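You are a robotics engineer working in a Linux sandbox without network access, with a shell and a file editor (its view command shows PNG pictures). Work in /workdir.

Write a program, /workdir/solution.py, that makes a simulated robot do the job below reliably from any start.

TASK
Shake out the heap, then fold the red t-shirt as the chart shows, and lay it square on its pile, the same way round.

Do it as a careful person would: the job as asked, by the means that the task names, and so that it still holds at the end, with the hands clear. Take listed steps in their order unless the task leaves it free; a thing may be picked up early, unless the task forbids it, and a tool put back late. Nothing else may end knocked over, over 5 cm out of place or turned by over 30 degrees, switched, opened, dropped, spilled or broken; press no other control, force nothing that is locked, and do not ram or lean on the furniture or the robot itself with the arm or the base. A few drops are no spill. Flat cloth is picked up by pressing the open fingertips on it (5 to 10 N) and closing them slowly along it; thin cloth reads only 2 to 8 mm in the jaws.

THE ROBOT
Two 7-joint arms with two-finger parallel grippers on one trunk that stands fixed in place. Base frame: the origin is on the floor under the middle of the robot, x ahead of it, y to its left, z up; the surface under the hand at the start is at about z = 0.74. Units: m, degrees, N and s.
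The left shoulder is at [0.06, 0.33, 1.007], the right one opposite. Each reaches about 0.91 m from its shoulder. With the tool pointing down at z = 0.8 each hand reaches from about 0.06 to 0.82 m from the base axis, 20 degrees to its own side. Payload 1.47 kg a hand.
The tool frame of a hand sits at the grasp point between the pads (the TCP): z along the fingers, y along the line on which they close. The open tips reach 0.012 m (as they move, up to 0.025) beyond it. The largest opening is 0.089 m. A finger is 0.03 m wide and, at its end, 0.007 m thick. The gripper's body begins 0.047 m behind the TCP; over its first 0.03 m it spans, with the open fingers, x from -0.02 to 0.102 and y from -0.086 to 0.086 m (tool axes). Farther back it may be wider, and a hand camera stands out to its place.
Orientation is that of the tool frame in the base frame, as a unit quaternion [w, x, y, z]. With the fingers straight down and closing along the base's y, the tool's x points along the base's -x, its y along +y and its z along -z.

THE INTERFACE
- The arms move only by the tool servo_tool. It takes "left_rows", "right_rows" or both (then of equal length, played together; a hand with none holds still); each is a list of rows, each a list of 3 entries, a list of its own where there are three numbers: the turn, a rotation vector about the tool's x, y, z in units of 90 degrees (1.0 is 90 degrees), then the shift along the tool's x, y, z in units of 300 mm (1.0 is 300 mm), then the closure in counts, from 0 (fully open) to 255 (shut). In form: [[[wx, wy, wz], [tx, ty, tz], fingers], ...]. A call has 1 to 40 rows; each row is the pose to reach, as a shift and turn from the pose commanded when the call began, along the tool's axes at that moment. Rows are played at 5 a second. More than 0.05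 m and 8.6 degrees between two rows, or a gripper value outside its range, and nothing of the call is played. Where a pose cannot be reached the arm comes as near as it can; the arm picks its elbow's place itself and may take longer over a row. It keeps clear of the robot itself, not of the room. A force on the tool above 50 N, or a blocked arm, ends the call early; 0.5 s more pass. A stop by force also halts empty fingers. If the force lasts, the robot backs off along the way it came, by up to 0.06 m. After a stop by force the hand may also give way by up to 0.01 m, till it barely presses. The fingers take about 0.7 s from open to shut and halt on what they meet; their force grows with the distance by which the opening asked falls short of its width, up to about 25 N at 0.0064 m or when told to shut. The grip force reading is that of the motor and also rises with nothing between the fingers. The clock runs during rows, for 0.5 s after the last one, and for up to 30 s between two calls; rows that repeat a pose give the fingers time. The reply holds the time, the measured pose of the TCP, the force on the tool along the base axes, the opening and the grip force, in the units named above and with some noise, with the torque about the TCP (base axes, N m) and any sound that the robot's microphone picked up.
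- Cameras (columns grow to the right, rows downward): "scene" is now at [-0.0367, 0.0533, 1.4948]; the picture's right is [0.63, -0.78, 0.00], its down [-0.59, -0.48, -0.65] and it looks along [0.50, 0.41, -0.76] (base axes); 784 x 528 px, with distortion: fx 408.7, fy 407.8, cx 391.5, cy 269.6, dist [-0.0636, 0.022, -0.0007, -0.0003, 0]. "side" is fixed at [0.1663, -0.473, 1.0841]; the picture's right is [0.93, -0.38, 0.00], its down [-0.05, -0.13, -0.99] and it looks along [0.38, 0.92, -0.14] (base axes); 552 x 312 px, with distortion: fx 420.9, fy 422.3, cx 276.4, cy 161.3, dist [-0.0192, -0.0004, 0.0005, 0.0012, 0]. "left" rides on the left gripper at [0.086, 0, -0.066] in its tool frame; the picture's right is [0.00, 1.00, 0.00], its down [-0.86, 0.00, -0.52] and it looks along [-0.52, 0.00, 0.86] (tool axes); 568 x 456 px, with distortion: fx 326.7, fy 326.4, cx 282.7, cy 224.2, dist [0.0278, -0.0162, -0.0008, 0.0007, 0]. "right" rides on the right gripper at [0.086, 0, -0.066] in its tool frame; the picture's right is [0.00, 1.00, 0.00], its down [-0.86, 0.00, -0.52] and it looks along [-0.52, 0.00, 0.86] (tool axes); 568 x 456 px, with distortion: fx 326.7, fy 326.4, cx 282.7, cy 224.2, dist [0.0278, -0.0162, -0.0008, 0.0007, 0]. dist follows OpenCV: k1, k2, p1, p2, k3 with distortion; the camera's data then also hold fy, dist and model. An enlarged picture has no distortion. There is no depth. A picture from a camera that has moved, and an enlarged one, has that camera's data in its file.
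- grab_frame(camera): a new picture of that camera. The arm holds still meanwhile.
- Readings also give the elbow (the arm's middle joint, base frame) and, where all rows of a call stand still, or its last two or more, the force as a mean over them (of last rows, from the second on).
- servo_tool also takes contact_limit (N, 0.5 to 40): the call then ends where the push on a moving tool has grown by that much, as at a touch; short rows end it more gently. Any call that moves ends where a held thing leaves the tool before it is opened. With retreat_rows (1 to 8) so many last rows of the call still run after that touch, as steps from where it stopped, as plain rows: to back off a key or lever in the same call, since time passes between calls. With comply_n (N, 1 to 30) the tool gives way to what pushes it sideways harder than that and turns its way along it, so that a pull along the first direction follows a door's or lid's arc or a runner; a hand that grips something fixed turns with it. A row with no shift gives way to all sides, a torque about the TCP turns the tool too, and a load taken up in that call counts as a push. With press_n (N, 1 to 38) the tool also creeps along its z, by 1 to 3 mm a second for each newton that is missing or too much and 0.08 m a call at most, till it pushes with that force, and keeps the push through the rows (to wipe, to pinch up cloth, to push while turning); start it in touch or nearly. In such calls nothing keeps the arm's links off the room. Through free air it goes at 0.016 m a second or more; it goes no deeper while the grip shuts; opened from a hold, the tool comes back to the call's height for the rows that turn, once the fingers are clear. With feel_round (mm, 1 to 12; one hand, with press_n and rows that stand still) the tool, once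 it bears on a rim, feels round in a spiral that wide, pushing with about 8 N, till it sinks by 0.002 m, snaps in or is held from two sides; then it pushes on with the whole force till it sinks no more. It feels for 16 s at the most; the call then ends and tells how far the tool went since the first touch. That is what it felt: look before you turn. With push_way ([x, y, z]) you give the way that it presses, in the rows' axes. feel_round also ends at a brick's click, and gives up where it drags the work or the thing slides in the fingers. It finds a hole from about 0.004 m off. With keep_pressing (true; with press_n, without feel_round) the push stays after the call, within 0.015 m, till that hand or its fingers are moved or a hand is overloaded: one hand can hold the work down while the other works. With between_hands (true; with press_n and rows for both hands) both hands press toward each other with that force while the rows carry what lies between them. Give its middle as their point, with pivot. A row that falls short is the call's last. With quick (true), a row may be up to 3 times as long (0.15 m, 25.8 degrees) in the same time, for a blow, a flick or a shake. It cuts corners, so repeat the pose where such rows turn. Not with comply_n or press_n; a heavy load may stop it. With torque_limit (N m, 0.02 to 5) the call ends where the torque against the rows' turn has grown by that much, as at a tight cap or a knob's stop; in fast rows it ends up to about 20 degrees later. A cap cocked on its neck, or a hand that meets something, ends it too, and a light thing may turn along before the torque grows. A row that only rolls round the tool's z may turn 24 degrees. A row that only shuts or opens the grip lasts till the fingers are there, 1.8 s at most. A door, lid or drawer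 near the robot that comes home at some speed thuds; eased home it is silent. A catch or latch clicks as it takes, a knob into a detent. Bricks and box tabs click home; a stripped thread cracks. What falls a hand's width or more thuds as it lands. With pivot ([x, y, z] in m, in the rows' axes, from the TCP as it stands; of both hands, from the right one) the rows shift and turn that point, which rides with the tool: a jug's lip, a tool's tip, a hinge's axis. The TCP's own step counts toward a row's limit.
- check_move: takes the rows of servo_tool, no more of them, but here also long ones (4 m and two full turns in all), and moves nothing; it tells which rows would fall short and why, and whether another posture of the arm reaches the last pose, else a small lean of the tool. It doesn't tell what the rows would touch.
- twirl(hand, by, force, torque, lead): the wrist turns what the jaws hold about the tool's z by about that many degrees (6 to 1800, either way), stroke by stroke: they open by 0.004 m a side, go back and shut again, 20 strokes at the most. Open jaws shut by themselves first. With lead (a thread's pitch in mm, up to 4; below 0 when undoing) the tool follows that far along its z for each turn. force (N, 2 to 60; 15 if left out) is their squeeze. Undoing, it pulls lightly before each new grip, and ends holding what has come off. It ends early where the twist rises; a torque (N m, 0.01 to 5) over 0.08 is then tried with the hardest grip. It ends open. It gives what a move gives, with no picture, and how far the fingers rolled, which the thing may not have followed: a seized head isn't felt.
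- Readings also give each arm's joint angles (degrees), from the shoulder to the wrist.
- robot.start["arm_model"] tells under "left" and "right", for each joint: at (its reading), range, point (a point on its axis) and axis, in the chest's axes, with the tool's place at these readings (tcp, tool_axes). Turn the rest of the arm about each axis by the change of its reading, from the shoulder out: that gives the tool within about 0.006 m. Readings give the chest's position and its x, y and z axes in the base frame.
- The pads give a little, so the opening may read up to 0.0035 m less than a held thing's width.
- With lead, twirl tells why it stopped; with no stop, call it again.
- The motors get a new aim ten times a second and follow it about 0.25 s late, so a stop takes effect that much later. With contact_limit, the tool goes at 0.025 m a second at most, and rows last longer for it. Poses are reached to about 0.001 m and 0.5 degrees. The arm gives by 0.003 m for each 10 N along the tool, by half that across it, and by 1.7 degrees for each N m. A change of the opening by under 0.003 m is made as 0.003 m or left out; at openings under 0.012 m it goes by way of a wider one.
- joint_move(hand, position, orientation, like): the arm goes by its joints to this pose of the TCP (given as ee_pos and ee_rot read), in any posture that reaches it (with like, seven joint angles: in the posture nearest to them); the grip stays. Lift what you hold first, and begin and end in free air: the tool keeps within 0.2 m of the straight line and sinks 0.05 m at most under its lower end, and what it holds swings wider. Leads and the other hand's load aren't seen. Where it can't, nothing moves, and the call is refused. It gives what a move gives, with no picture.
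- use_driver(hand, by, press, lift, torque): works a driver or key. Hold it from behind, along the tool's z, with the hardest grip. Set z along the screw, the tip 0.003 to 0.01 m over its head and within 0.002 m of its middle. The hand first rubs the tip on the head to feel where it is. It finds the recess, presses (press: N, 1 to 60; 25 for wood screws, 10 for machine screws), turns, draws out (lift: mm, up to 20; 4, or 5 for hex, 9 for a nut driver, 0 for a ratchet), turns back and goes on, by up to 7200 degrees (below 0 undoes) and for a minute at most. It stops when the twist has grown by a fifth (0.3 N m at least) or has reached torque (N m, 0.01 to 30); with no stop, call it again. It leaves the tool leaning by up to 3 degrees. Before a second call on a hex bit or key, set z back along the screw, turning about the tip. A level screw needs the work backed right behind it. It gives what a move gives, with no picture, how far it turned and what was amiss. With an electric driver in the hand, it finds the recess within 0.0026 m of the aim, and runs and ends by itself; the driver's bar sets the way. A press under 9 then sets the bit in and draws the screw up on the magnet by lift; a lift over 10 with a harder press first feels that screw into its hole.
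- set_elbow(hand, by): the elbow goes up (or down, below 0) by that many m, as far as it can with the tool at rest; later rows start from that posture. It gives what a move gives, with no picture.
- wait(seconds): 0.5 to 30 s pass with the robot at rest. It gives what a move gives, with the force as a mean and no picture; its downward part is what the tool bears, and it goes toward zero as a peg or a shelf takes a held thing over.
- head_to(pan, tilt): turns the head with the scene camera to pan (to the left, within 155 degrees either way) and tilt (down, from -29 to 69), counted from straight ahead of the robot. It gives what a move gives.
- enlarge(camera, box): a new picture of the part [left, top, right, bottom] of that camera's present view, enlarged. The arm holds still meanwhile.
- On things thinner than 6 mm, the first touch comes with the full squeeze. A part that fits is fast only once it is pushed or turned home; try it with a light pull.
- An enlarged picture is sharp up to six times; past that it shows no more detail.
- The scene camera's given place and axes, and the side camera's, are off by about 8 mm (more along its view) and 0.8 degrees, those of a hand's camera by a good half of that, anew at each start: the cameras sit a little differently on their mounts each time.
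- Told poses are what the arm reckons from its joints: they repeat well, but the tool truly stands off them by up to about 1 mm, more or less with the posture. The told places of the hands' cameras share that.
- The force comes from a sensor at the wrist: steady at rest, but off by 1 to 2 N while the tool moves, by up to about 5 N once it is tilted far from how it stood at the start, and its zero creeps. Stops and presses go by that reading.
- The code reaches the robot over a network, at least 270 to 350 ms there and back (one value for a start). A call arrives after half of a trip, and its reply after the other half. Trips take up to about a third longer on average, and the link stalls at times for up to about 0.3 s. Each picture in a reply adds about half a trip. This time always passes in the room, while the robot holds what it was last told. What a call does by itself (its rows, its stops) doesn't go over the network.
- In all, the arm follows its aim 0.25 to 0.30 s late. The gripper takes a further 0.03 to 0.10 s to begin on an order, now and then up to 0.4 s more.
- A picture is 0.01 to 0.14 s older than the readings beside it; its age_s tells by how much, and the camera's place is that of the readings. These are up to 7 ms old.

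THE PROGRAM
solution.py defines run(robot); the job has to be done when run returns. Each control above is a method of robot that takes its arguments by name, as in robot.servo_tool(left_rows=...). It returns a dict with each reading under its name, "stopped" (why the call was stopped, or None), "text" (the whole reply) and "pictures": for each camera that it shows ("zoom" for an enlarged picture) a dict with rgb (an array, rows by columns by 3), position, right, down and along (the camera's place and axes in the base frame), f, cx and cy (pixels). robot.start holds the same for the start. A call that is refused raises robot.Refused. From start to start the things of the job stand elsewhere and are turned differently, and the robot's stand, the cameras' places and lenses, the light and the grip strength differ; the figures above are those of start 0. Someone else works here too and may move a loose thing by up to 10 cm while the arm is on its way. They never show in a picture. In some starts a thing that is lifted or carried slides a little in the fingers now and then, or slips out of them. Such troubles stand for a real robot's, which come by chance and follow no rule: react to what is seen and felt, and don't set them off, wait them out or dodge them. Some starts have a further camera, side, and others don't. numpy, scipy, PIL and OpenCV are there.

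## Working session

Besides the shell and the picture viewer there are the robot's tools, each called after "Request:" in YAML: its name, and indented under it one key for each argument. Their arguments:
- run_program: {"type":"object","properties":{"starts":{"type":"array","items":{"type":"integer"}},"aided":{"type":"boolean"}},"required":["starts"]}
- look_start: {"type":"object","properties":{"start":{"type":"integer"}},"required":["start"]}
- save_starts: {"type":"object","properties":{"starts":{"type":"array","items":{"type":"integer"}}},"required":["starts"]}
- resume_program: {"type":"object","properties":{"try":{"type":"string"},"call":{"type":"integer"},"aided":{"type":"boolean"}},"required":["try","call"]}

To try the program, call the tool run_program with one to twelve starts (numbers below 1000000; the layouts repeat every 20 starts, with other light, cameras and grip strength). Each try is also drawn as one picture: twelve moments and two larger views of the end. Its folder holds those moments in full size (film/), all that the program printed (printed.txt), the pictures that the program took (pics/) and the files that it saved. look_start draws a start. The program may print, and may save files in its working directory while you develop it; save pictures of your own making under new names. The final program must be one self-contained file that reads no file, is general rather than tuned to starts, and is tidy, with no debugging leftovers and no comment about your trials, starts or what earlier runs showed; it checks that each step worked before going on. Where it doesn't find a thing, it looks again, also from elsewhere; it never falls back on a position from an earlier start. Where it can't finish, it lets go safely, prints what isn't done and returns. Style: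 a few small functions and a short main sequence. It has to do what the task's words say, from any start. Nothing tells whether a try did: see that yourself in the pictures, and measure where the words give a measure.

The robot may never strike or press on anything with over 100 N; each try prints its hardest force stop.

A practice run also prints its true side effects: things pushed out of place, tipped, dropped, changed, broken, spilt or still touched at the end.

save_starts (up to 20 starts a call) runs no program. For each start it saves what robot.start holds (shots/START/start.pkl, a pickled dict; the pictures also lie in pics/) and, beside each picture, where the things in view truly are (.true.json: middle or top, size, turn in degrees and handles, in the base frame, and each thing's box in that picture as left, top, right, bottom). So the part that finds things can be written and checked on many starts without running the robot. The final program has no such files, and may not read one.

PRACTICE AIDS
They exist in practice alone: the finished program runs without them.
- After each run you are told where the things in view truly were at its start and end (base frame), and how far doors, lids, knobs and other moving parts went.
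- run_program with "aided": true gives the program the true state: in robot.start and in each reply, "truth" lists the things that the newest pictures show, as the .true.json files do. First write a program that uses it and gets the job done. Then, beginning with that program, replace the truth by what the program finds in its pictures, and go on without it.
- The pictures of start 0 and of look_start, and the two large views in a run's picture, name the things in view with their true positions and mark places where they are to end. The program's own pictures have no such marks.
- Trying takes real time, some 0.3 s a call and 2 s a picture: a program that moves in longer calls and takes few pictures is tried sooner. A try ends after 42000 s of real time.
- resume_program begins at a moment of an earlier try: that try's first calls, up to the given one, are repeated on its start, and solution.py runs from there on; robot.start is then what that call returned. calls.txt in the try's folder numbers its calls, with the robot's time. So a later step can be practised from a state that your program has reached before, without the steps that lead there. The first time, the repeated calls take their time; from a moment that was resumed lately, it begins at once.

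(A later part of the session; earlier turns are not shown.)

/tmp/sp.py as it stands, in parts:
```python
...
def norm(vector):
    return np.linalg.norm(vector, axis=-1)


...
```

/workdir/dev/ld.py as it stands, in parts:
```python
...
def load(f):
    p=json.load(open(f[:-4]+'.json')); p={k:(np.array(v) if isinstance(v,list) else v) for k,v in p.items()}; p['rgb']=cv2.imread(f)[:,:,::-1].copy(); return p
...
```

```bash
cd /workdir; for s in 100 102 118; do echo == $s; awk '/^STEP hem fold/{c++} c>=1' runs/017_start$s/log.txt | grep -v "truth" | cut -c1-330 | head -26; done
```

```text
== 100
STEP hem fold
folded Frame(origin=array([0.443, 0.416]), angle=np.float64(-12.275213594479764)) size [0.423 0.163] out [0.01  0.008] fill 0.947
spots [array([0.207, 0.054]), array([ 0.216, -0.034])]
  t153.9 r2465 n13 {'quick': True} |l [0.65  0.427 0.763] e1 F[0.2, 0.1, -0.2] o0.0352 q[-20, 49, 12, 74, -1, 71, 66] |r [0.641 0.337 0.768] e2 F[1.0, -0.1, -1.1] o0.0356 q[32, 87, 41, 43, -1, 6, -43]
  t155.3 r2481 n2  |l [0.651 0.426 0.749] e1 F[-0.3, -0.2, 0.4] o0.0352 q[-20, 51, 12, 74, -1, 69, 66] |r [0.647 0.337 0.763] e11 F[0.9, 0.4, -1.3] o0.0356 q[33, 90, 45, 39, -2, 5, -46]
  t156.6 r2504 n2  |l [0.651 0.426 0.747] e1 F[0.1, -0.3, 0.7] o0.0356 q[-20, 51, 12, 74, -1, 69, 66] |r [0.647 0.337 0.764] e13 F[0.8, 0.4, -1.0] o0.0356 q[33, 90, 46, 39, -2, 5, -47]
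  t157.9 r2532 n2  |l [0.652 0.425 0.747] e3 F[-0.4, -0.9, 3.9] o0.0356 q[-20, 51, 12, 74, -1, 69, 66] |r [0.648 0.338 0.764] e16 F[0.4, -0.1, -1.1] o0.0356 q[33, 91, 46, 38, -2, 5, -47]
  t159.2 r2564 n2  |l [0.652 0.425 0.746] e4 F[-0.3, -1.4, 5.4] o0.0356 q[-20, 51, 12, 74, -1, 68, 66] |r [0.649 0.338 0.765] e19 F[0.7, 0.0, -1.1] o0.0356 q[33, 91, 46, 37, -2, 5, -47]
  t160.4 r2596 n2  |l [0.652 0.425 0.746] e4 F[-0.3, -1.0, 5.1] o0.0356 q[-20, 51, 12, 74, -1, 68, 66] |r [0.65  0.338 0.765] e22 F[0.5, -0.1, -1.0] o0.0356 q[34, 92, 46, 35, -2, 6, -48]
  t162.2 r2637 n2  |l [0.653 0.425 0.747] e6 F[-1.0, -0.8, 2.5] o0.0352 q[-20, 51, 12, 74, -1, 68, 66] |r [0.652 0.339 0.769] e29 F[1.1, 0.0, -1.2] o0.0356 q[34, 92, 47, 34, -2, 6, -48]
    STOP stopped in row 2 (right hand): the arm was blocked (forearm on something outside); the commanded pose is now the measured one
SETBACK hem_to_collar stopped in row 2 (right hand): the arm was blocked (forearm on something outside); the commanded pose is now the measured one
  t163.8 r2673 n7  |r [0.653 0.339 0.773] e91 F[0.7, 0.7, 1.1] o0.0504 q[35, 92, 46, 34, -2, 7, -47]
    STOP stopped in row 2 (right hand): the arm was blocked; the commanded pose is now the measured one
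put_down failed
  t165.4 r2711 n4  |r [0.702 0.289 0.782] e1 F[0.9, 0.5, -1.1] o0.0504 q[28, 92, 51, 34, -3, 12, -53]
  t167.8 r2762 n7  |r [0.69  0.26  0.857] e2 F[1.1, 0.2, -1.1] o0.0504 q[15, 73, 48, 64, -2, 3, -48]
  t170.4 r2798 n8  |l [0.659 0.432 0.877] e0 F[0.3, -0.4, 0.4] o0.0504 q[-20, 44, 11, 63, 1, 85, 66]
  t172.9 r2803 n8 {'quick': True} |l [0.43  0.46  1.254] e0 F[0.1, -0.5, -0.6] o0.0884 q[-27, -27, 0, 101, 11, 83, -25] |r [ 0.4   -0.221  1.071] e1 F[0.4, -0.1, 0.0] o0.0884 q[-13, -26, 24, 121, 10, 84, -12]
PIC
folded Frame(origin=array([0.443, 0.417]), angle=np.float64(-11.775213594479764)) size [0.422 0.163] out [0.011 0.009] fill 0.953
STEP hem fold
folded Frame(origin=array([0.443, 0.417]), angle=np.float64(-11.775213594479764)) size [0.422 0.163] out [0.011 0.009] fill 0.953
spots [array([0.207, 0.055]), array([ 0.216, -0.035])]
  t177.1 r2821 n13 {'quick': True} |l [0.652 0.429 0.764] e2 F[-0.1, -0.1, -0.1] o0.0356 q[-21, 50, 13, 73, -1, 71, 67] |r [0.641 0.341 0.77 ] e1 F[1.1, -0.1, -1.0] o0.0356 q[31, 90, 48, 41, -15, 6, -36]
  t178.4 r2840 n2  |l [0.65  0.431 0.75 ] e1 F[0.1, 0.2, 0.0] o0.0356 q[-21, 51, 12, 74, -2, 70, 67] |r [0.647 0.339 0.768] e14 F[1.1, 0.1, -1.1] o0.0356 q[31, 93, 51, 38, -15, 6, -40]
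== 102
STEP hem fold
folded Frame(origin=array([0.436, 0.426]), angle=np.float64(-19.30183233677755)) size [0.426 0.175] out [0.009 0.003] fill 0.975
spots [array([0.212, 0.058]), array([ 0.214, -0.052])]
  t163.5 r2521 n12 {'quick': True} |l [0.65  0.414 0.764] e2 F[0.4, 0.0, 0.0] o0.0353 q[-21, 51, 16, 71, -6, 74, 64] |r [0.615 0.308 0.767] e1 F[-1.3, 0.6, -2.2] o0.036 q[31, 74, 30, 55, -9, 18, -20]
  t164.9 r2547 n2  |l [0.65  0.412 0.75 ] e1 F[0.2, -0.2, 0.0] o0.0357 q[-21, 53, 16, 71, -6, 73, 64] |r [0.615 0.308 0.754] e1 F[-1.2, 0.4, -1.6] o0.036 q[32, 75, 30, 54, -9, 18, -20]
  t166.2 r2577 n2  |l [0.649 0.412 0.748] e1 F[-0.2, -0.1, 0.2] o0.0357 q[-21, 53, 16, 71, -6, 73, 64] |r [0.616 0.308 0.754] e2 F[-2.0, 0.4, 0.7] o0.036 q[32, 75, 29, 54, -9, 18, -20]
  t167.6 r2613 n2  |l [0.649 0.412 0.747] e3 F[-0.9, -0.9, 3.4] o0.0353 q[-21, 53, 16, 71, -6, 72, 64] |r [0.616 0.307 0.754] e4 F[-2.6, -1.1, 2.5] o0.0364 q[32, 75, 29, 53, -9, 18, -20]
  t169.4 r2664 n4  |l [0.633 0.419 0.747] e1 F[0.5, -0.4, 1.1] o0.0032 q[-22, 49, 16, 78, -6, 70, 63] |r [0.601 0.316 0.754] e4 F[-0.8, -0.1, 1.3] o0.0035 q[33, 74, 28, 57, -9, 15, -18]
  t173.9 r2789 n17  |l [0.304 0.535 0.763] e1 F[-0.1, 0.3, 1.4] o0.0032 q[-57, 8, 11, 140, 9, 53, 16] |r [0.267 0.434 0.761] e2 F[0.3, 0.6, 0.9] o0.0035 q[66, 66, 15, 52, -8, 42, 25]
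  t176.4 r2866 n9  |l [0.289 0.541 0.765] e108 F[-0.1, 0.5, 0.4] o0.0301 q[-51, 6, 4, 141, 9, 53, 14] |r [0.249 0.44  0.768] e109 F[-1.1, 0.6, 1.8] o0.0297 q[67, 66, 14, 52, -8, 43, 27]
    STOP stopped in row 7 (left hand): the arm was blocked (arm near the other arm); the commanded pose is now the measured one
SETBACK hem_to_collar stopped in row 7 (left hand): the arm was blocked (arm near the other arm); the commanded pose is now the measured one
  t178.9 r2935 n8  |r [0.25  0.426 0.874] e5 F[-0.3, 0.2, -0.8] o0.0504 q[61, 56, 27, 55, -19, 52, 32]
  t181.9 r3001 n8  |l [0.294 0.553 0.872] e1 F[-0.3, 0.7, 0.0] o0.05 q[-51, -5, 2, 133, 8, 72, 15]
  t184.6 r3008 n9 {'quick': True} |l [0.429 0.46  1.255] e1 F[-0.1, 0.5, -0.4] o0.0889 q[-32, -27, 3, 101, 13, 84, -27] |r [ 0.4   -0.219  1.071] e2 F[0.4, 0.3, 0.7] o0.0889 q[10, -23, 7, 120, 3, 83, -5]
PIC
folded Frame(origin=array([0.333, 0.459]), angle=np.float64(-19.80183233677755)) size [0.204 0.184] out [0.005 0.004] fill 0.972
STEP packet
  t187.3 r3016 n5 {'quick': True} |l [0.41  0.2   1.254] e1 F[0.1, 0.6, -0.2] o0.0889 q[-30, -40, 29, 103, 19, 87, 1] |r [ 0.401 -0.22   1.07 ] e1 F[0.2, 0.0, 0.7] o0.0889 q[10, -23, 6, 121, 3, 83, -5]
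PIC
  t190.2 r3024 n7 {'quick': True} |l [0.459 0.072 1.185] e1 F[-0.4, 1.2, 0.0] o0.0889 q[-7, -11, 25, 96, 27, 83, -65] |r [ 0.4   -0.22   1.069] e1 F[0.2, -0.1, 0.7] o0.0889 q[10, -24, 6, 121, 3, 82, -5]
PIC
  t193.7 r3033 n10 {'quick': True} |l [0.467 0.088 1.184] e0 F[0.2, -0.3, -0.8] o0.0889 q[-63, -32, 77, 82, 9, 94, 65] |r [ 0.4   -0.219  1.07 ] e1 F[0.2, 0.1, 0.6] o0.0889 q[10, -23, 7, 121, 3, 83, -5]
PIC
pile Pile(frame=Frame(origin=array([0.459, 0.077]), angle=np.float64(3.2704825401306152)), size=array([0.22 , 0.182]), height=np.float64(0.034987987593684045)) skew [-0.003  0.006]
  t196.8 r3042 n6 {'quick': True} |l [0.37  0.42  1.134] e1 F[0.3, 0.6, -0.2] o0.0889 q[-18, -49, -3, 135, 7, 70, -21] |r [ 0.4   -0.221  1.07 ] e1 F[-0.1, 0.1, 0.7] o0.0889 q[10, -24, 7, 121, 2, 82, -5]
== 118
STEP hem fold
folded Frame(origin=array([0.443, 0.41 ]), angle=np.float64(-17.448994693671224)) size [0.43  0.176] out [0.01  0.002] fill 0.979
spots [array([0.214, 0.057]), array([ 0.216, -0.056])]
  t151.2 r2416 n12 {'quick': True} |l [0.66  0.402 0.764] e1 F[0.4, 0.2, -0.1] o0.036 q[-22, 53, 20, 69, -9, 75, 68] |r [0.63  0.293 0.768] e3 F[-0.1, 0.3, 0.2] o0.036 q[31, 72, 27, 55, -2, 19, -24]
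  t152.4 r2441 n2  |l [0.659 0.402 0.75 ] e0 F[0.3, 0.2, -0.1] o0.036 q[-22, 55, 20, 68, -9, 74, 68] |r [0.626 0.294 0.754] e0 F[0.2, 0.1, 0.4] o0.036 q[32, 74, 27, 55, -2, 18, -24]
  t153.7 r2468 n2  |l [0.659 0.403 0.748] e1 F[-0.4, 0.0, 1.8] o0.036 q[-22, 55, 20, 68, -9, 74, 68] |r [0.627 0.294 0.753] e2 F[-0.3, 0.0, 2.5] o0.036 q[32, 74, 26, 55, -2, 18, -24]
  t155.4 r2508 n4  |l [0.643 0.408 0.75 ] e2 F[0.7, -0.7, 3.0] o0.0052 q[-24, 51, 20, 75, -8, 71, 67] |r [0.612 0.302 0.753] e1 F[0.4, -0.5, 2.4] o0.0032 q[33, 72, 25, 58, -2, 16, -22]
  t159.9 r2622 n17  |l [0.304 0.514 0.764] e2 F[0.2, 0.4, 0.8] o0.0044 q[-60, 6, 16, 143, 11, 52, 18] |r [0.269 0.412 0.761] e2 F[0.1, -0.3, 0.7] o0.0023 q[65, 59, 12, 65, -4, 36, 25]
  t163.1 r2705 n9  |l [0.29  0.533 0.874] e2 F[0.0, 0.0, -0.1] o0.0304 q[-52, -8, 4, 136, 9, 72, 17] |r [0.25  0.405 0.876] e2 F[-0.2, -0.4, -0.3] o0.0304 q[66, 47, 13, 67, -4, 46, 27]
STEP packet
  t165.6 r2711 n8 {'quick': True} |l [0.408 0.198 1.253] e3 F[0.0, 0.1, -0.1] o0.0884 q[-23, -38, 27, 103, 15, 86, 4] |r [ 0.401 -0.22   1.07 ] e1 F[0.2, -0.6, -0.3] o0.0888 q[31, -24, -10, 121, -4, 82, 2]
PIC
  t168.4 r2718 n7 {'quick': True} |l [0.429 0.065 1.185] e1 F[0.0, 0.2, -0.1] o0.0884 q[3, -15, 18, 100, 27, 84, -65] |r [ 0.4   -0.22   1.071] e1 F[0.2, -0.2, -0.1] o0.0888 q[31, -24, -10, 121, -4, 83, 2]
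PIC
  t171.8 r2726 n10 {'quick': True} |l [0.434 0.081 1.185] e1 F[0.3, 0.1, -0.2] o0.0884 q[-50, -32, 70, 88, 7, 93, 65] |r [ 0.4   -0.22   1.071] e1 F[-0.1, -0.1, -0.1] o0.0888 q[31, -24, -10, 121, -4, 83, 2]
PIC
pile Pile(frame=Frame(origin=array([0.427, 0.071]), angle=np.float64(12.515397071838379)), size=array([0.219, 0.181]), height=np.float64(0.04322897281269522)) skew [-0.002  0.009]
  t174.5 r2733 n6 {'quick': True} |l [0.371 0.42  1.133] e2 F[0.4, 0.1, -0.3] o0.0884 q[-14, -49, -5, 135, 4, 70, -19] |r [ 0.4  -0.22  1.07] e0 F[-0.1, -0.4, -0.2] o0.0888 q[31, -24, -10, 121, -4, 83, 2]
PIC
folded Frame(origin=array([0.343, 0.441]), angle=np.float64(-18.448994693671224)) size [0.211 0.176] out [0.009 0.007] fill 0.982
STEP turn
spots [array([0.102, 0.066]), array([ 0.102, -0.069])]
  t178.4 r2760 n12 {'quick': True} |l [0.449 0.476 0.769] e1 F[0.0, 0.1, -0.1] o0.0449 q[-28, 20, 7, 121, 0, 57, 50] |r [0.407 0.347 0.769] e1 F[0.0, -0.3, 0.0] o0.0452 q[53, 60, 11, 61, 9, 44, -21]
  t179.7 r2788 n2  |l [0.449 0.476 0.755] e1 F[0.1, 0.1, 0.1] o0.0449 q[-28, 22, 6, 121, 0, 55, 50] |r [0.406 0.347 0.755] e1 F[-0.1, -0.5, 0.5] o0.0452 q[53, 61, 11, 62, 9, 42, -21]
  t181.1 r2822 n2  |l [0.449 0.476 0.752] e1 F[0.3, 0.4, 0.5] o0.0449 q[-28, 22, 6, 121, 0, 54, 50] |r [0.406 0.347 0.753] e1 F[-0.3, -0.4, 0.5] o0.0452 q[53, 61, 11, 62, 9, 42, -21]
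  t182.3 r2855 n2  |l [0.449 0.476 0.75 ] e1 F[0.3, 0.3, 0.6] o0.0449 q[-28, 22, 6, 121, 0, 54, 50] |r [0.406 0.347 0.75 ] e0 F[-0.4, -0.5, 0.7] o0.0452 q[53, 62, 11, 61, 9, 42, -21]
```

```bash
cd /workdir; ls runs/017_start100 runs/017_start100/film | head -40; awk '/^STEP hem fold/{c++} c>=2' runs/017_start118/log.txt | grep -v "truth" | cut -c1-260 | head -14; for r in 014 015 016 017; do for f in runs/${r}_start*/log.txt; do echo -n "$(echo $f | cut -d/ -f2) "; awk '/^STEP hem fold/{c=1; n=0} c&&/^folded/{a=$0} c&&/^  t[0-9]/{n++; if(n==2){print; exit}}' $f | sed 's/.*|r//' ; echo; done; done | grep -v '^$' | cut -c1-120
```

```text
runs/017_start100:
calls.txt
film
film.png
log.txt
pics
printed.txt
solution.py

runs/017_start100/film:
00_0s.png
01_25s.png
02_62s.png
03_91s.png
04_120s.png
05_157s.png
06_219s.png
07_280s.png
08_350s.png
09_438s.png
10_604s.png
11_638s.png
STEP hem fold
folded Frame(origin=array([0.463, 0.428]), angle=np.float64(-12.332679600240883)) size [0.423 0.176] out [0.01  0.005] fill 0.952
spots [array([0.21 , 0.048]), array([ 0.214, -0.047])]
  t471.6 r10930 n13 {'quick': True} |l [0.672 0.432 0.763] e1 F[-0.3, 0.5, 0.1] o0.0352 q[-6, 56, -11, 61, 16, 78, 58] |r [0.67  0.334 0.792] e28 F[-0.2, 0.4, 0.7] o0.0356 q[32, 96, 58, 32, -19, 4, -44]
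    STOP stopped in row 13 (right hand): the arm was blocked (forearm on something outside); the commanded pose is now the measured one
SETBACK hem_to_collar stopped in row 13 (right hand): the arm was blocked (forearm on something outside); the commanded pose is now the measured one
  t474.1 r10977 n6  |r [0.655 0.305 0.852] e4 F[0.2, 0.4, 1.1] o0.0504 q[20, 77, 47, 64, -20, -7, -29]
  t476.8 r11003 n8  |l [0.679 0.439 0.878] e1 F[0.1, 0.3, 0.1] o0.0504 q[-9, 55, -11, 45, 16, 95, 61]
  t479.4 r11009 n8 {'quick': True} |l [0.431 0.46  1.255] e1 F[-0.2, 0.3, 0.2] o0.0888 q[0, -29, -16, 101, -1, 82, -15] |r [ 0.401 -0.22   1.072] e2 F[0.0, -0.3, 0.4] o0.0888 q[-29, -30, 35, 120, 16, 86, -19]
PIC
  jump right 481.9 [ 20. -23.  -1. 120.  -1.  83.  -2.]
folded Frame(origin=array([0.463, 0.428]), angle=np.float64(-12.832679600240883)) size [0.423 0.176] out [0.011 0.005] fill 0.954
STEP hem fold
folded Frame(origin=array([0.463, 0.428]), angle=np.float64(-12.832679600240883)) size [0.423 0.176] out [0.011 0.005] fill 0.954
014_start58  [0.607 0.272 0.752] e1 F[-0.2, 0.1, 0.8] o0.0359 q[28, 70, 31, 59, -17, 27, -11]
015_start60  [0.623 0.301 0.753] e1 F[0.1, 0.0, 0.2] o0.036 q[32, 75, 27, 54, -5, 17, -23]
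015_start61  [0.613 0.285 0.753] e0 F[-0.3, 0.0, 0.2] o0.0365 q[32, 71, 24, 57, -4, 23, -19]
015_start62  [0.623 0.317 0.755] e1 F[-0.7, 1.0, -0.1] o0.0355 q[33, 78, 29, 51, -9, 15, -21]
015_start63  [0.629 0.299 0.754] e0 F[0.1, -1.7, -1.0] o0.0365 q[30, 76, 30, 54, -6, 16, -24]
015_start66  [0.608 0.286 0.753] e1 F[-0.1, -2.4, 1.3] o0.0357 q[30, 72, 29, 57, -12, 24, -15]
015_start67  [0.613 0.31  0.754] e1 F[-0.2, -0.1, 0.9] o0.0365 q[32, 75, 29, 54, -10, 18, -19]
015_start68  [0.627 0.27  0.754] e1 F[0.1, 0.6, 0.6] o0.0359 q[29, 71, 28, 57, -6, 24, -20]
015_start70  [0.619 0.298 0.753] e0 F[0.2, -0.3, 0.5] o0.0356 q[32, 73, 26, 56, -5, 18, -21]
015_start73  [0.623 0.333 0.755] e1 F[-0.5, -0.6, 2.2] o0.0364 q[34, 82, 32, 48, -5, 10, -29]
015_start75  [0.618 0.272 0.754] e1 F[0.4, 0.3, -1.3] o0.0357 q[30, 70, 26, 58, -6, 24, -20]
015_start78  [0.634 0.309 0.755] e1 F[-0.3, -0.9, -0.4] o0.0365 q[31, 78, 31, 52, -2, 12, -29]
015_start79  [0.617 0.298 0.755] e1 F[-0.7, -0.5, 0.1] o0.036 q[31, 74, 29, 54, -6, 20, -22]
016_start81  [0.646 0.29  0.755] e1 F[0.3, -0.3, 0.1] o0.0356 q[30, 76, 30, 53, -3, 14, -26]
016_start84  [0.627 0.292 0.754] e0 F[0.3, -1.2, 0.3] o0.0359 q[30, 74, 28, 55, -6, 18, -22]
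016_start85  [0.636 0.298 0.755] e1 F[0.4, -0.4, 0.8] o0.0364 q[32, 76, 27, 53, -4, 16, -24]
016_start87  [0.633 0.328 0.755] e1 F[-0.1, -0.2, -0.1] o0.0356 q[33, 83, 34, 47, -6, 9, -29]
016_start88  [0.631 0.298 0.754] e0 F[-0.2, -0.6, -0.1] o0.036 q[31, 75, 28, 54, -2, 16, -26]
016_start89  [0.63  0.291 0.754] e1 F[-0.4, 0.3, 0.5] o0.0355 q[31, 74, 27, 55, -5, 18, -22]
016_start91  [0.649 0.319 0.755] e1 F[-0.1, -0.1, 0.7] o0.0364 q[32, 84, 34, 46, -4, 7, -33]
016_start92  [0.627 0.289 0.754] e1 F[0.3, 0.0, 0.5] o0.0356 q[31, 74, 28, 55, -8, 19, -20]
016_start94  [0.619 0.27  0.753] e0 F[0.4, 0.6, 0.6] o0.036 q[30, 70, 25, 58, -4, 25, -20]
016_start96  [0.623 0.295 0.754] e1 F[0.4, 0.5, 0.8] o0.0365 q[32, 73, 27, 56, -4, 18, -23]
016_start97  [0.64  0.311 0.754] e1 F[-0.5, -0.3, 0.1] o0.0361 q[29, 82, 38, 48, -21, 13, -18]
016_start98  [0.617 0.319 0.754] e1 F[0.4, 0.2, -0.7] o0.036 q[33, 78, 30, 51, -9, 15, -21]
017_start100  [0.647 0.337 0.763] e11 F[0.9, 0.4, -1.3] o0.0356 q[33, 90, 45, 39, -2, 5, -46]
017_start102  [0.615 0.308 0.754] e1 F[-1.2, 0.4, -1.6] o0.036 q[32, 75, 30, 54, -9, 18, -20]
017_start103  [0.639 0.292 0.754] e1 F[0.5, -0.1, 0.7] o0.036 q[37, 73, 17, 52, 18, 17, -36]
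017_start105 
017_start106  [0.651 0.322 0.754] e1 F[-2.9, 1.1, 1.2] o0.0364 q[31, 88, 41, 42, -16, 7, -27]
017_start107  [0.634 0.308 0.754] e1 F[-1.3, 1.1, 1.9] o0.0361 q[31, 79, 32, 50, -10, 14, -22]
017_start109  [0.645 0.285 0.755] e1 F[-0.1, 0.0, 0.8] o0.0365 q[29, 76, 29, 54, -4, 16, -24]
017_start110 
017_start111  [0.647 0.313 0.754] e1 F[-0.3, -0.2, 0.7] o0.0361 q[31, 82, 34, 48, -1, 9, -34]
017_start113  [0.628 0.315 0.755] e1 F[1.3, 1.7, 0.8] o0.0355 q[29, 80, 36, 51, -16, 13, -20]
017_start114  [0.633 0.268 0.753] e1 F[0.2, -0.1, 0.4] o0.0355 q[29, 71, 26, 57, -4, 22, -20]
017_start118  [0.626 0.294 0.754] e0 F[0.2, 0.1, 0.4] o0.036 q[32, 74, 27, 55, -2, 18, -24]
```

```bash
cd /workdir; cat > dev/geo.py <<'E'
import pickle,glob,numpy as np,sys
from scipy.spatial.transform import Rotation as R
np.set_printoptions(precision=3,suppress=True,linewidth=200)
s=pickle.load(open(sorted(glob.glob('shots/*/start.pkl'))[0],'rb'))
def fk(hand,q):
    m=s['arm_model'][hand]; J=m['joints'] if 'joints' in m else m
    pts=[np.array(j['point'],float) for j in J]+[np.array(m['tcp'],float)]; ax=[np.array(j['axis'],float) for j in J]; T=np.array(m['tool_axes'],float)
    for i,j in enumerate(J):
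        r=R.from_rotvec(ax[i]*np.radians(q[i]-j['at']))
        for k in range(i+1,len(pts)): pts[k]=pts[i]+r.apply(pts[k]-pts[i])
        for k in range(i+1,len(ax)): ax[k]=r.apply(ax[k])
        T=r.apply(T)
    return np.array(pts)+s['chest position'],np.array(ax),T
if __name__=='__main__':
    print({k:(v if k!='joints' else [ (j['range']) for j in v]) for k,v in s['arm_model']['right'].items()})
    for q in ([33,90,45,39,-2,5,-46],[32,96,58,32,-19,4,-44],[31,88,41,42,-16,7,-27],[32,84,34,46,-4,7,-33],[32,74,27,55,-2,18,-24],[29,71,26,57,-4,22,-20]):
        p,a,T=fk('right',q); print(q); print(p.T); print('tool z',T[2],'lean',np.degrees(np.arccos(-T[2][2])).round(0))
E
python3 dev/geo.py
```

```text
{'at': [34.31, 12.35, 8.76, 86.41, -1.9, 81.38, -136.85], 'range': [[-175.0, 175.0], [-116.0, 118.0], [-175.0, 175.0], [-3.0, 181.0], [-175.0, 175.0], [-95.0, 178.0], [-175.0, 175.0]], 'point': [[0.06, -0.33, 0.0], [0.06, -0.33, 0.0], [0.1117, -0.2947, 0.2862], [0.1491, -0.2595, 0.2751], [0.4064, -0.0218, 0.3005], [0.4064, -0.0218, 0.3005], [0.4618, 0.0301, 0.2035]], 'axis': [[0.0, 0.0, 1.0], [-0.5636, 0.826, 0.0], [0.1766, 0.1205, 0.9769], [-0.68, 0.7325, 0.0326], [0.7213, 0.6762, -0.1497], [-0.684, 0.7295, -0.0003], [0.0003, -0.0001, -1.0]], 'slides': [False, False, False, False, False, False, False], 'tcp': [0.4619, 0.0301, 0.0537], 'tool_axes': [[-1.0, -0.0001, -0.0003], [-0.0001, 1.0, -0.0001], [0.0003, -0.0001, -1.0]]}Traceback (most recent call last):
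  File "/workdir/dev/geo.py", line 17, in <module>
    p,a,T=fk('right',q); print(q); print(p.T); print('tool z',T[2],'lean',np.degrees(np.arccos(-T[2][2])).round(0))
          ~~^^^^^^^^^^^
  File "/workdir/dev/geo.py", line 7, in fk
    pts=[np.array(j['point'],float) for j in J]+[np.array(m['tcp'],float)]; ax=[np.array(j['axis'],float) for j in J]; T=np.array(m['tool_axes'],float)
                  ~^^^^^^^^^
TypeError: string indices must be integers, not 'str'
```

View /workdir/runs/017_start100/film/05_157s.png

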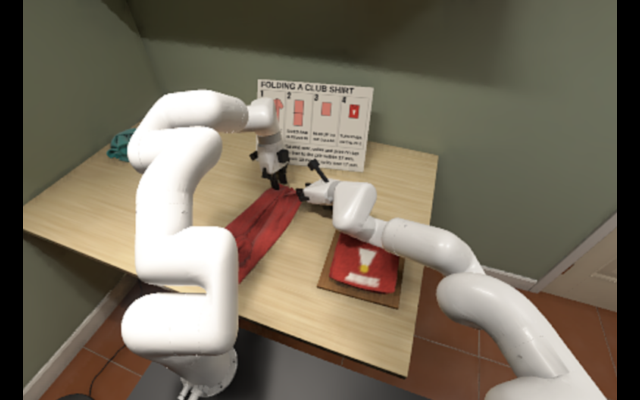

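```bash
cd /workdir; cat > dev/geo.py <<'E'
import pickle,glob,numpy as np,sys
from scipy.spatial.transform import Rotation as R
np.set_printoptions(precision=3,suppress=True,linewidth=200)
s=pickle.load(open(sorted(glob.glob('shots/*/start.pkl'))[0],'rb'))
def fk(hand,q):
    m=s['arm_model'][hand]
    pts=[np.array(p,float) for p in m['point']]+[np.array(m['tcp'],float)]; ax=[np.array(a,float) for a in m['axis']]; T=np.array(m['tool_axes'],float)
    for i in range(7):
        r=R.from_rotvec(ax[i]*np.radians(q[i]-m['at'][i]))
        for k in range(i+1,len(pts)): pts[k]=pts[i]+r.apply(pts[k]-pts[i])
        for k in range(i+1,len(ax)): ax[k]=r.apply(ax[k])
        T=r.apply(T)
    return np.array(pts)+s['chest position'],np.array(ax),T
if __name__=='__main__':
    for q in ([33,90,45,39,-2,5,-46],[32,96,58,32,-19,4,-44],[31,88,41,42,-16,7,-27],[32,84,34,46,-4,7,-33],[32,74,27,55,-2,18,-24],[29,71,26,57,-4,22,-20]):
        p,a,T=fk('right',q); print(q,'elbow',p[3],'wrist',p[4],'j7',p[6],'tcp',p[7],'lean',np.degrees(np.arccos(-T[2][2])).round(0),'reach',np.linalg.norm(p[4]-p[0]).round(3), np.linalg.norm((p[7]-p[0])[:2]).round(3))
E
python3 dev/geo.py; sed -n 1,200p dev/mock.py | cut -c1-200 | head -150
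```

```text
[33, 90, 45, 39, -2, 5, -46] elbow [ 0.285 -0.139  0.97 ] wrist [0.49  0.124 0.86 ] j7 [0.587 0.2   0.853] tcp [0.637 0.32  0.779] lean 60.0 reach 0.643 0.869
[32, 96, 58, 32, -19, 4, -44] elbow [ 0.281 -0.139  0.949] wrist [0.503 0.115 0.853] j7 [0.601 0.189 0.86 ] tcp [0.661 0.312 0.798] lean 66.0 reach 0.647 0.88
[31, 88, 41, 42, -16, 7, -27] elbow [ 0.294 -0.149  0.978] wrist [0.503 0.108 0.859] j7 [0.59  0.195 0.856] tcp [0.641 0.307 0.771] lean 56.0 reach 0.64 0.862
[32, 84, 34, 46, -4, 7, -33] elbow [ 0.295 -0.148  0.994] wrist [0.5   0.107 0.867] j7 [0.591 0.189 0.855] tcp [0.641 0.298 0.765] lean 53.0 reach 0.636 0.856
[32, 74, 27, 55, -2, 18, -24] elbow [ 0.297 -0.154  1.043] wrist [0.501 0.1   0.912] j7 [0.581 0.189 0.88 ] tcp [0.613 0.284 0.769] lean 42.0 reach 0.624 0.826
[29, 71, 26, 57, -4, 22, -20] elbow [ 0.304 -0.168  1.058] wrist [0.523 0.076 0.932] j7 [0.602 0.163 0.894] tcp [0.635 0.25  0.777] lean 39.0 reach 0.621 0.817
"""Stand-in robot + cloth + cameras for development."""
import sys, os, pickle, json, runpy, time, numpy as np, cv2
sys.path.insert(0,'/workdir/dev')
from kin import *
from cloth import *
from scipy.spatial.transform import Slerp
H=('left','right')
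GS=[0,80,130,170,210,255]
ext=lambda g:float(np.interp(g,GS,[0.0122,0.0208,0.0237,0.0249,0.0253,0.0245])); opn=lambda g:float(np.interp(g,GS,[0.089,0.061,0.0435,0.0296,0.0155,0]))
g_of=lambda o:float(np.interp(-o,[-0.089,-0.061,-0.0435,-0.0296,-0.0155,0],GS))
def rz(a): return Rot.from_euler('z',a,degrees=True).as_matrix()
def texture():
    t=np.zeros((2,450,480,3),np.uint8); t[:]=(178,52,46); px=lambda p:np.int32(np.round(np.array(p)*[1000,-1000]+[240,10]))
    for k in (0,1):
        cv2.line(t[k],px((-.15,-.407)),px((.15,-.407)),(150,40,38),2); cv2.ellipse(t[k],px((0,0)),(62,55 if k==0 else 30),0,0,180,(150,40,38),2)
    cv2.fillPoly(t[0],[px([(-.023,-.085),(.023,-.085),(.01,-.137),(-.01,-.137)])],(225,210,195)); cv2.circle(t[0],px((0,-.147)),11,(205,165,50),-1)
    cv2.putText(t[0],'JUNIORS',px((-.042,-.192)),0,0.66,(220,195,180),3); return t
TEX=texture()
BOXT=i32([[0,1,3],[0,3,2],[4,5,7],[4,7,6],[0,1,5],[0,5,4],[2,3,7],[2,7,6],[0,2,6],[0,6,4],[1,3,7],[1,7,5]]); BOXV=np.array([[x,y,z] for z in(-1,1) for y in(-1,1) for x in(-1,1)],float)
def heap(c,seed):
    rng=np.random.default_rng(seed); X=c.P*[1,1,c.h*0.55]+[0,0.17,0.003]; like=seed<100
    if seed>=200:
        if seed%2: X=X*[-1,1,-1]+[0,0,0.006]
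        return (X+[0,0.04,0])@rz(-105).T+[0.02,0.05,0]
    if seed%2 and not like: X=X*[-1,1,-1]+[0,0,0.006]
    c.set(X+ORG); c.boxes([]); go=lambda n:[c.advance() for _ in range(n)]
    if like:
        ks=[np.linalg.norm(c.P[:,:2]-[k*0.2,-0.146+rng.uniform(-.02,.02)],axis=1)<0.016 for k in(-1,1)]
        for v,n in (((-0.01,0,0.3),120),((0,0,0),40),((-0.005,0.02,-0.3),112)):
            for k,m in zip((-1,1),ks): c.w[m]=0; c.kv[m,:3]=np.array(v)*[k,1,1]
            go(n)
    else:
        k=np.linalg.norm(c.P[:,:2]-[rng.uniform(-.1,.1),rng.uniform(-.3,-.1)],axis=1)<0.012; c.w[k]=0
        for v,n in ((0.3,110),(-0.25,100)): c.kv[k,2]=v; go(n)
    c.w[:]=1; c.kv[:]=0; go(100)
    X=c.X-ORG; X[:,:2]-=X[:,:2].mean(0); return X@rz(120).T
class Refused(Exception): pass
class Mock:
    Refused=Refused
    def __init__(s,i,seed=0,turn=None,state=None,slip=0,**kw):
        s.rng=np.random.default_rng(i*100+seed); s.start=pickle.load(open(f'/workdir/shots/{i%20}/start.pkl','rb')); s.pics0=s.start['pictures']; s.slip=slip
        s.things=json.load(open(f'/workdir/shots/{i%20}/pics/000_scene.true.json'))['things']
        s.pile=[t for t in s.things if t['name'].startswith(('folded','shirt board'))]
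        s.c=Cloth(**{**dict(bend=0.012),**kw}); s.t=0; s.n=0; s.head=s.start['head pan, tilt']; s.head0=list(s.head); s.film=[]; s.maxf=0; s.calm=0; s.busy=0
        if state is None:
            f=f'/workdir/dev/heap{seed}.npy'
            if not os.path.exists(f): np.save(f,heap(s.c,seed))
            if turn is None: turn=0
            state=np.load(f)@rz(turn).T+[0.44,0.43,0.74]
        s.c.set(state)
        s.q={h:np.array(s.start[h+'_joint angles']) for h in H}; s.cmd={h:fk(h,s.q[h]) for h in H}; s.cur={h:[np.r_[s.cmd[h][0],s.cmd[h][1].ravel()]]*2 for h in H}
        s.g={h:0. for h in H}; s.gc={h:0. for h in H}; s.held={h:None for h in H}; s.under={h:None for h in H}; s.gmax={h:255 for h in H}; s.fb={}
        s.cerr={k:(s.rng.normal(0,0.0025,3),Rot.from_rotvec(s.rng.normal(0,0.0045,3)).as_matrix()) for k in('left','right','scene','side')}
        s.pb=[(np.array(t['centre'])*[1,1,0]+[0,0,np.mean(t['foot_top_z'])],rz(t['yaw']),np.r_[t['size'][:2],np.ptp(t['foot_top_z'])]/2,np.zeros(3),0.6,True) for t in s.pile]
        s.start.update(s.reply()); s.start['pictures']={k:s.render(k) for k in s.pics0}
    def pose(s,h):
        a=s.cur[h][1]; U,_,V=np.linalg.svd(a[3:].reshape(3,3)); return a[:3].copy(),U@V
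    def fingers(s,h):
        p,R=s.pose(h); o=opn(s.g[h]); L=ext(s.g[h])
        return [(p+R@[0,k*(o/2+0.0035),L-0.025],R,np.array([0.014,0.0035,0.025])) for k in(-1,1)]
    def ground(s,p):
        z=0.74
        for o,R,hs,*_ in s.pb:
            if np.all(np.abs((p-o)@R)[:2]<hs[:2]): z=max(z,o[2]+hs[2])
        return z
    def low(s,h):
        pts=np.concatenate([o+(BOXV[4:]*hs)@R.T for o,R,hs in s.fingers(h)]); return min(p[2]-s.ground(p) for p in pts)
    def layers(s,ids):
        if not len(ids): return 0
        from scipy.sparse.csgraph import connected_components
        P=s.c.P[ids]*[1,1,0.1]; return connected_components(np.linalg.norm(P[:,None]-P,axis=2)<0.02)[0]
    def tick(s,aim):
        c=s.c; dt=0.01; s.t+=dt; X=None; bs=list(s.pb); c.kv[:]=0; near=False; c.lift=None
        for h in H:
            a,b=s.cur[h]; a=a+(np.r_[aim[h][0],aim[h][1].ravel()]-a)*0.1; b=b+(a-b)*0.1; s.cur[h]=[a,b]
            if X is None: X=c.X
            if s.held[h] is None and np.abs(X-b[:3]).max(1).min()>0.09:
                s.g[h]+=np.clip(s.gc[h]-s.g[h],-3.6,3.6); s.fb[h]=None
                if b[2]<0.83: s.maxf=max(s.maxf,-s.low(h)*3300)
                continue
            near=True; p,R=s.pose(h); g0=s.g[h]; s.g[h]=min(g0+np.clip(s.gc[h]-g0,-3.6,3.6),s.gmax[h]); g=s.g[h]; fb=s.fingers(h); old=s.fb.get(h) or fb; s.fb[h]=fb
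            if p[2]<0.83: s.maxf=max(s.maxf,-s.low(h)*3300)
            L=(X-p)@R; o=opn(g); e=ext(g)
            if g>g0 and s.held[h] is None:
                if s.under[h] is None:
                    s.under[h]=[]
                    for k in(-1,1):
                        m=(np.abs(L[:,0])<0.019)&(np.abs(L[:,1]*k-o/2-0.0035)<0.0075)&(L[:,2]>e-0.004)&(L[:,2]<e+0.03); ids=np.nonzero(m)[0]
                        tipz=(p+R@[0,k*(o/2+0.0035),e])[2]
                        ids=ids[X[ids,2]>tipz-0.012] if len(ids) and X[ids,2].max()>tipz-0.0035 else ids[:0]
                        s.under[h].append((k,ids,X[ids]-(p+R@[0,k*o/2,e])))
                for k,ids,rel in s.under[h]:
                    c.w[ids]=0; c.kv[ids,:2]=((p+R@[0,k*o/2,e]+rel-X[ids])/dt*0.5)[:,:2]
                mid=np.nonzero((np.abs(L[:,0])<0.019)&(np.abs(L[:,1])<o/2)&(L[:,2]>e-0.04)&(L[:,2]<e+0.012))[0]; c.v[mid,2]+=0.14*(L[mid,2]>e-0.008)
                ins=mid[L[mid,2]<e+0.002]; n=s.layers(ins)
                if o<=max(0.006,n*0.0038) and len(ins):
                    for k,ids,rel in s.under[h]: c.w[ids]=1
                    s.under[h]=None; s.held[h]=(ins,L[ins]); s.gmax[h]=g; s.thick=getattr(s,'thick',{}); s.thick[h]=max(0.0033,n*0.002)
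            if s.under[h] is not None and (g<g0 or g>=254 or s.low(h)>0.03):
                for k,ids,rel in s.under[h]: c.w[ids]=1
                s.under[h]=None
            if s.held[h] is not None:
                ids,rel=s.held[h]
                if g<s.gmax[h]-8 or s.rng.random()<s.slip*dt: c.w[ids]=1; s.held[h]=None; s.gmax[h]=255
                else: c.w[ids]=0; c.kv[ids,:3]=(p+rel@R.T-X[ids])/dt
            for (o1,R1,hs),(o0,_,_) in zip(fb,old): bs.append((o0,R1,hs,(o1-o0)/dt,0.5,False))
        if near or s.calm<30:
            c.boxes(bs); c.advance(); s.busy+=dt; s.calm=s.calm+1 if np.percentile(np.abs(c.v[::7]).max(1),98)<0.012 else 0
        if s.filming and round(s.t*100)%50==0 and (near or s.calm<30): s.film.append(s.view())
    filming=False
    def idle(s,t):
        for _ in range(int(t*100)): s.tick(s.cmd)
    def truth(s):
        c=s.c; X=c.X; r=lambda p:np.round(p,3).tolist()
        return [dict(name='red t-shirt',centre=r(X.mean(0)),top_z=r(X[:,2].max()),lies_open=0,neck=r(X[c.vid(0,-.014)]),own_corners=[r(X[c.vid(u*k,v)]) for u,v in(HALF[5],HALF[2]) for k in(-1,1)])]+s.
    def reply(s,stopped=None):
        r={'time':round(s.t,1),'stopped':stopped,'text':'','pictures':{},'head pan, tilt':s.head}; T=np.zeros(3)
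        if all(s.held[h] is not None for h in H):
            a,b=[s.held[h][0] for h in H]; X=s.c.X; ex=(np.linalg.norm(X[a][:,None]-X[b],axis=2)-np.linalg.norm(s.c.P[a][:,None,:2]-s.c.P[b][:,:2],axis=2)).max()
            d=X[a].mean(0)-X[b].mean(0); T=d/np.linalg.norm(d)*max(0,ex)*350
        for h in H:
            P,R=s.pose(h); q=Rot.from_matrix(R).as_quat(); f=T*(1 if h=='right' else -1)+[0,0,max(0,0.003-s.low(h))*2000]+s.rng.normal(0,0.4,3)
            r.update({h+'_ee_pos':P.round(4).tolist(),h+'_ee_rot':[q[3],q[0],q[1],q[2]],h+'_joint angles':s.q[h].round(1).tolist(),h+'_ft_force':f.round(1).tolist(),h+'_mean force':f.round(1).tolist()
                      h+'_opening':round(s.thick[h] if s.held[h] is not None else opn(s.g[h]),4),h+'_grip_force':20.0*(s.g[h]>200)})
        r['truth']=s.truth(); return r
    def rows(s,h,rows,quick):
        k=3 if quick else 1; p0,R0=s.cmd[h]; out=[(p0,R0,s.gc[h])]; q=s.q[h]; bad=None
        if not 1<=len(rows)<=40: raise Refused('rows')
        for i,(w,t,g) in enumerate(rows):
            p=p0+R0@np.array(t)*0.3; R=R0@Rot.from_rotvec(np.array(w)*np.pi/2).as_matrix()
            if k<9 and quick is not None and (np.linalg.norm(p-out[-1][0])>0.05*k or np.degrees(Rot.from_matrix(out[-1][1].T@R).magnitude())>8.6*k or not 0<=g<=255): raise Refused(f'row {i} too long')
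            q2,e=ik(h,p,R,q,40); out.append((p,R,g))
            if e>0.003 and not bad: bad=f'{h} hand would fall short: row {i+1} by {e:.3f} at {p.round(3)} q {q2.round()}'
            if np.abs(q2-q).max()>45 and quick is not None: print('  MOCK joint jump',h,round(s.t,1),q.round(),q2.round())
            q=q2
        return out,q,bad
    def check_move(s,**kw):
        s.idle(0.35); bad=[s.rows(h,kw[h+'_rows'],None)[2] for h in H if kw.get(h+'_rows')]
        return {'text':'; '.join(b for b in bad if b) or 'All rows can be reached','stopped':None}
    def servo_tool(s,quick=False,contact_limit=None,press_n=None,**kw):
        tr={}; s.n+=1
        for h in H:
            if kw.get(h+'_rows'):
                tr[h],s.q[h],bad=s.rows(h,kw[h+'_rows'],quick)
                if bad: print('  MOCK',round(s.t,1),bad)
        s.idle(0.18); had={h:s.held[h] is not None for h in H}; stop=None; aim=dict(s.cmd); creep={h:0 for h in H}
        for i in range(len(next(iter(tr.values())))-1):
            n=20
            if contact_limit: n=max(20,int(max(np.linalg.norm(t[i+1][0]-t[i][0]) for t in tr.values())/0.025*100))
            if all(np.allclose(t[i][0],t[i+1][0],atol=1e-5) for t in tr.values()): n=max(n,int(max(abs(t[i+1][2]-s.g[h])*(s.held[h] is None or t[i+1][2]<s.g[h]) for h,t in tr.items())/3.6))
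```

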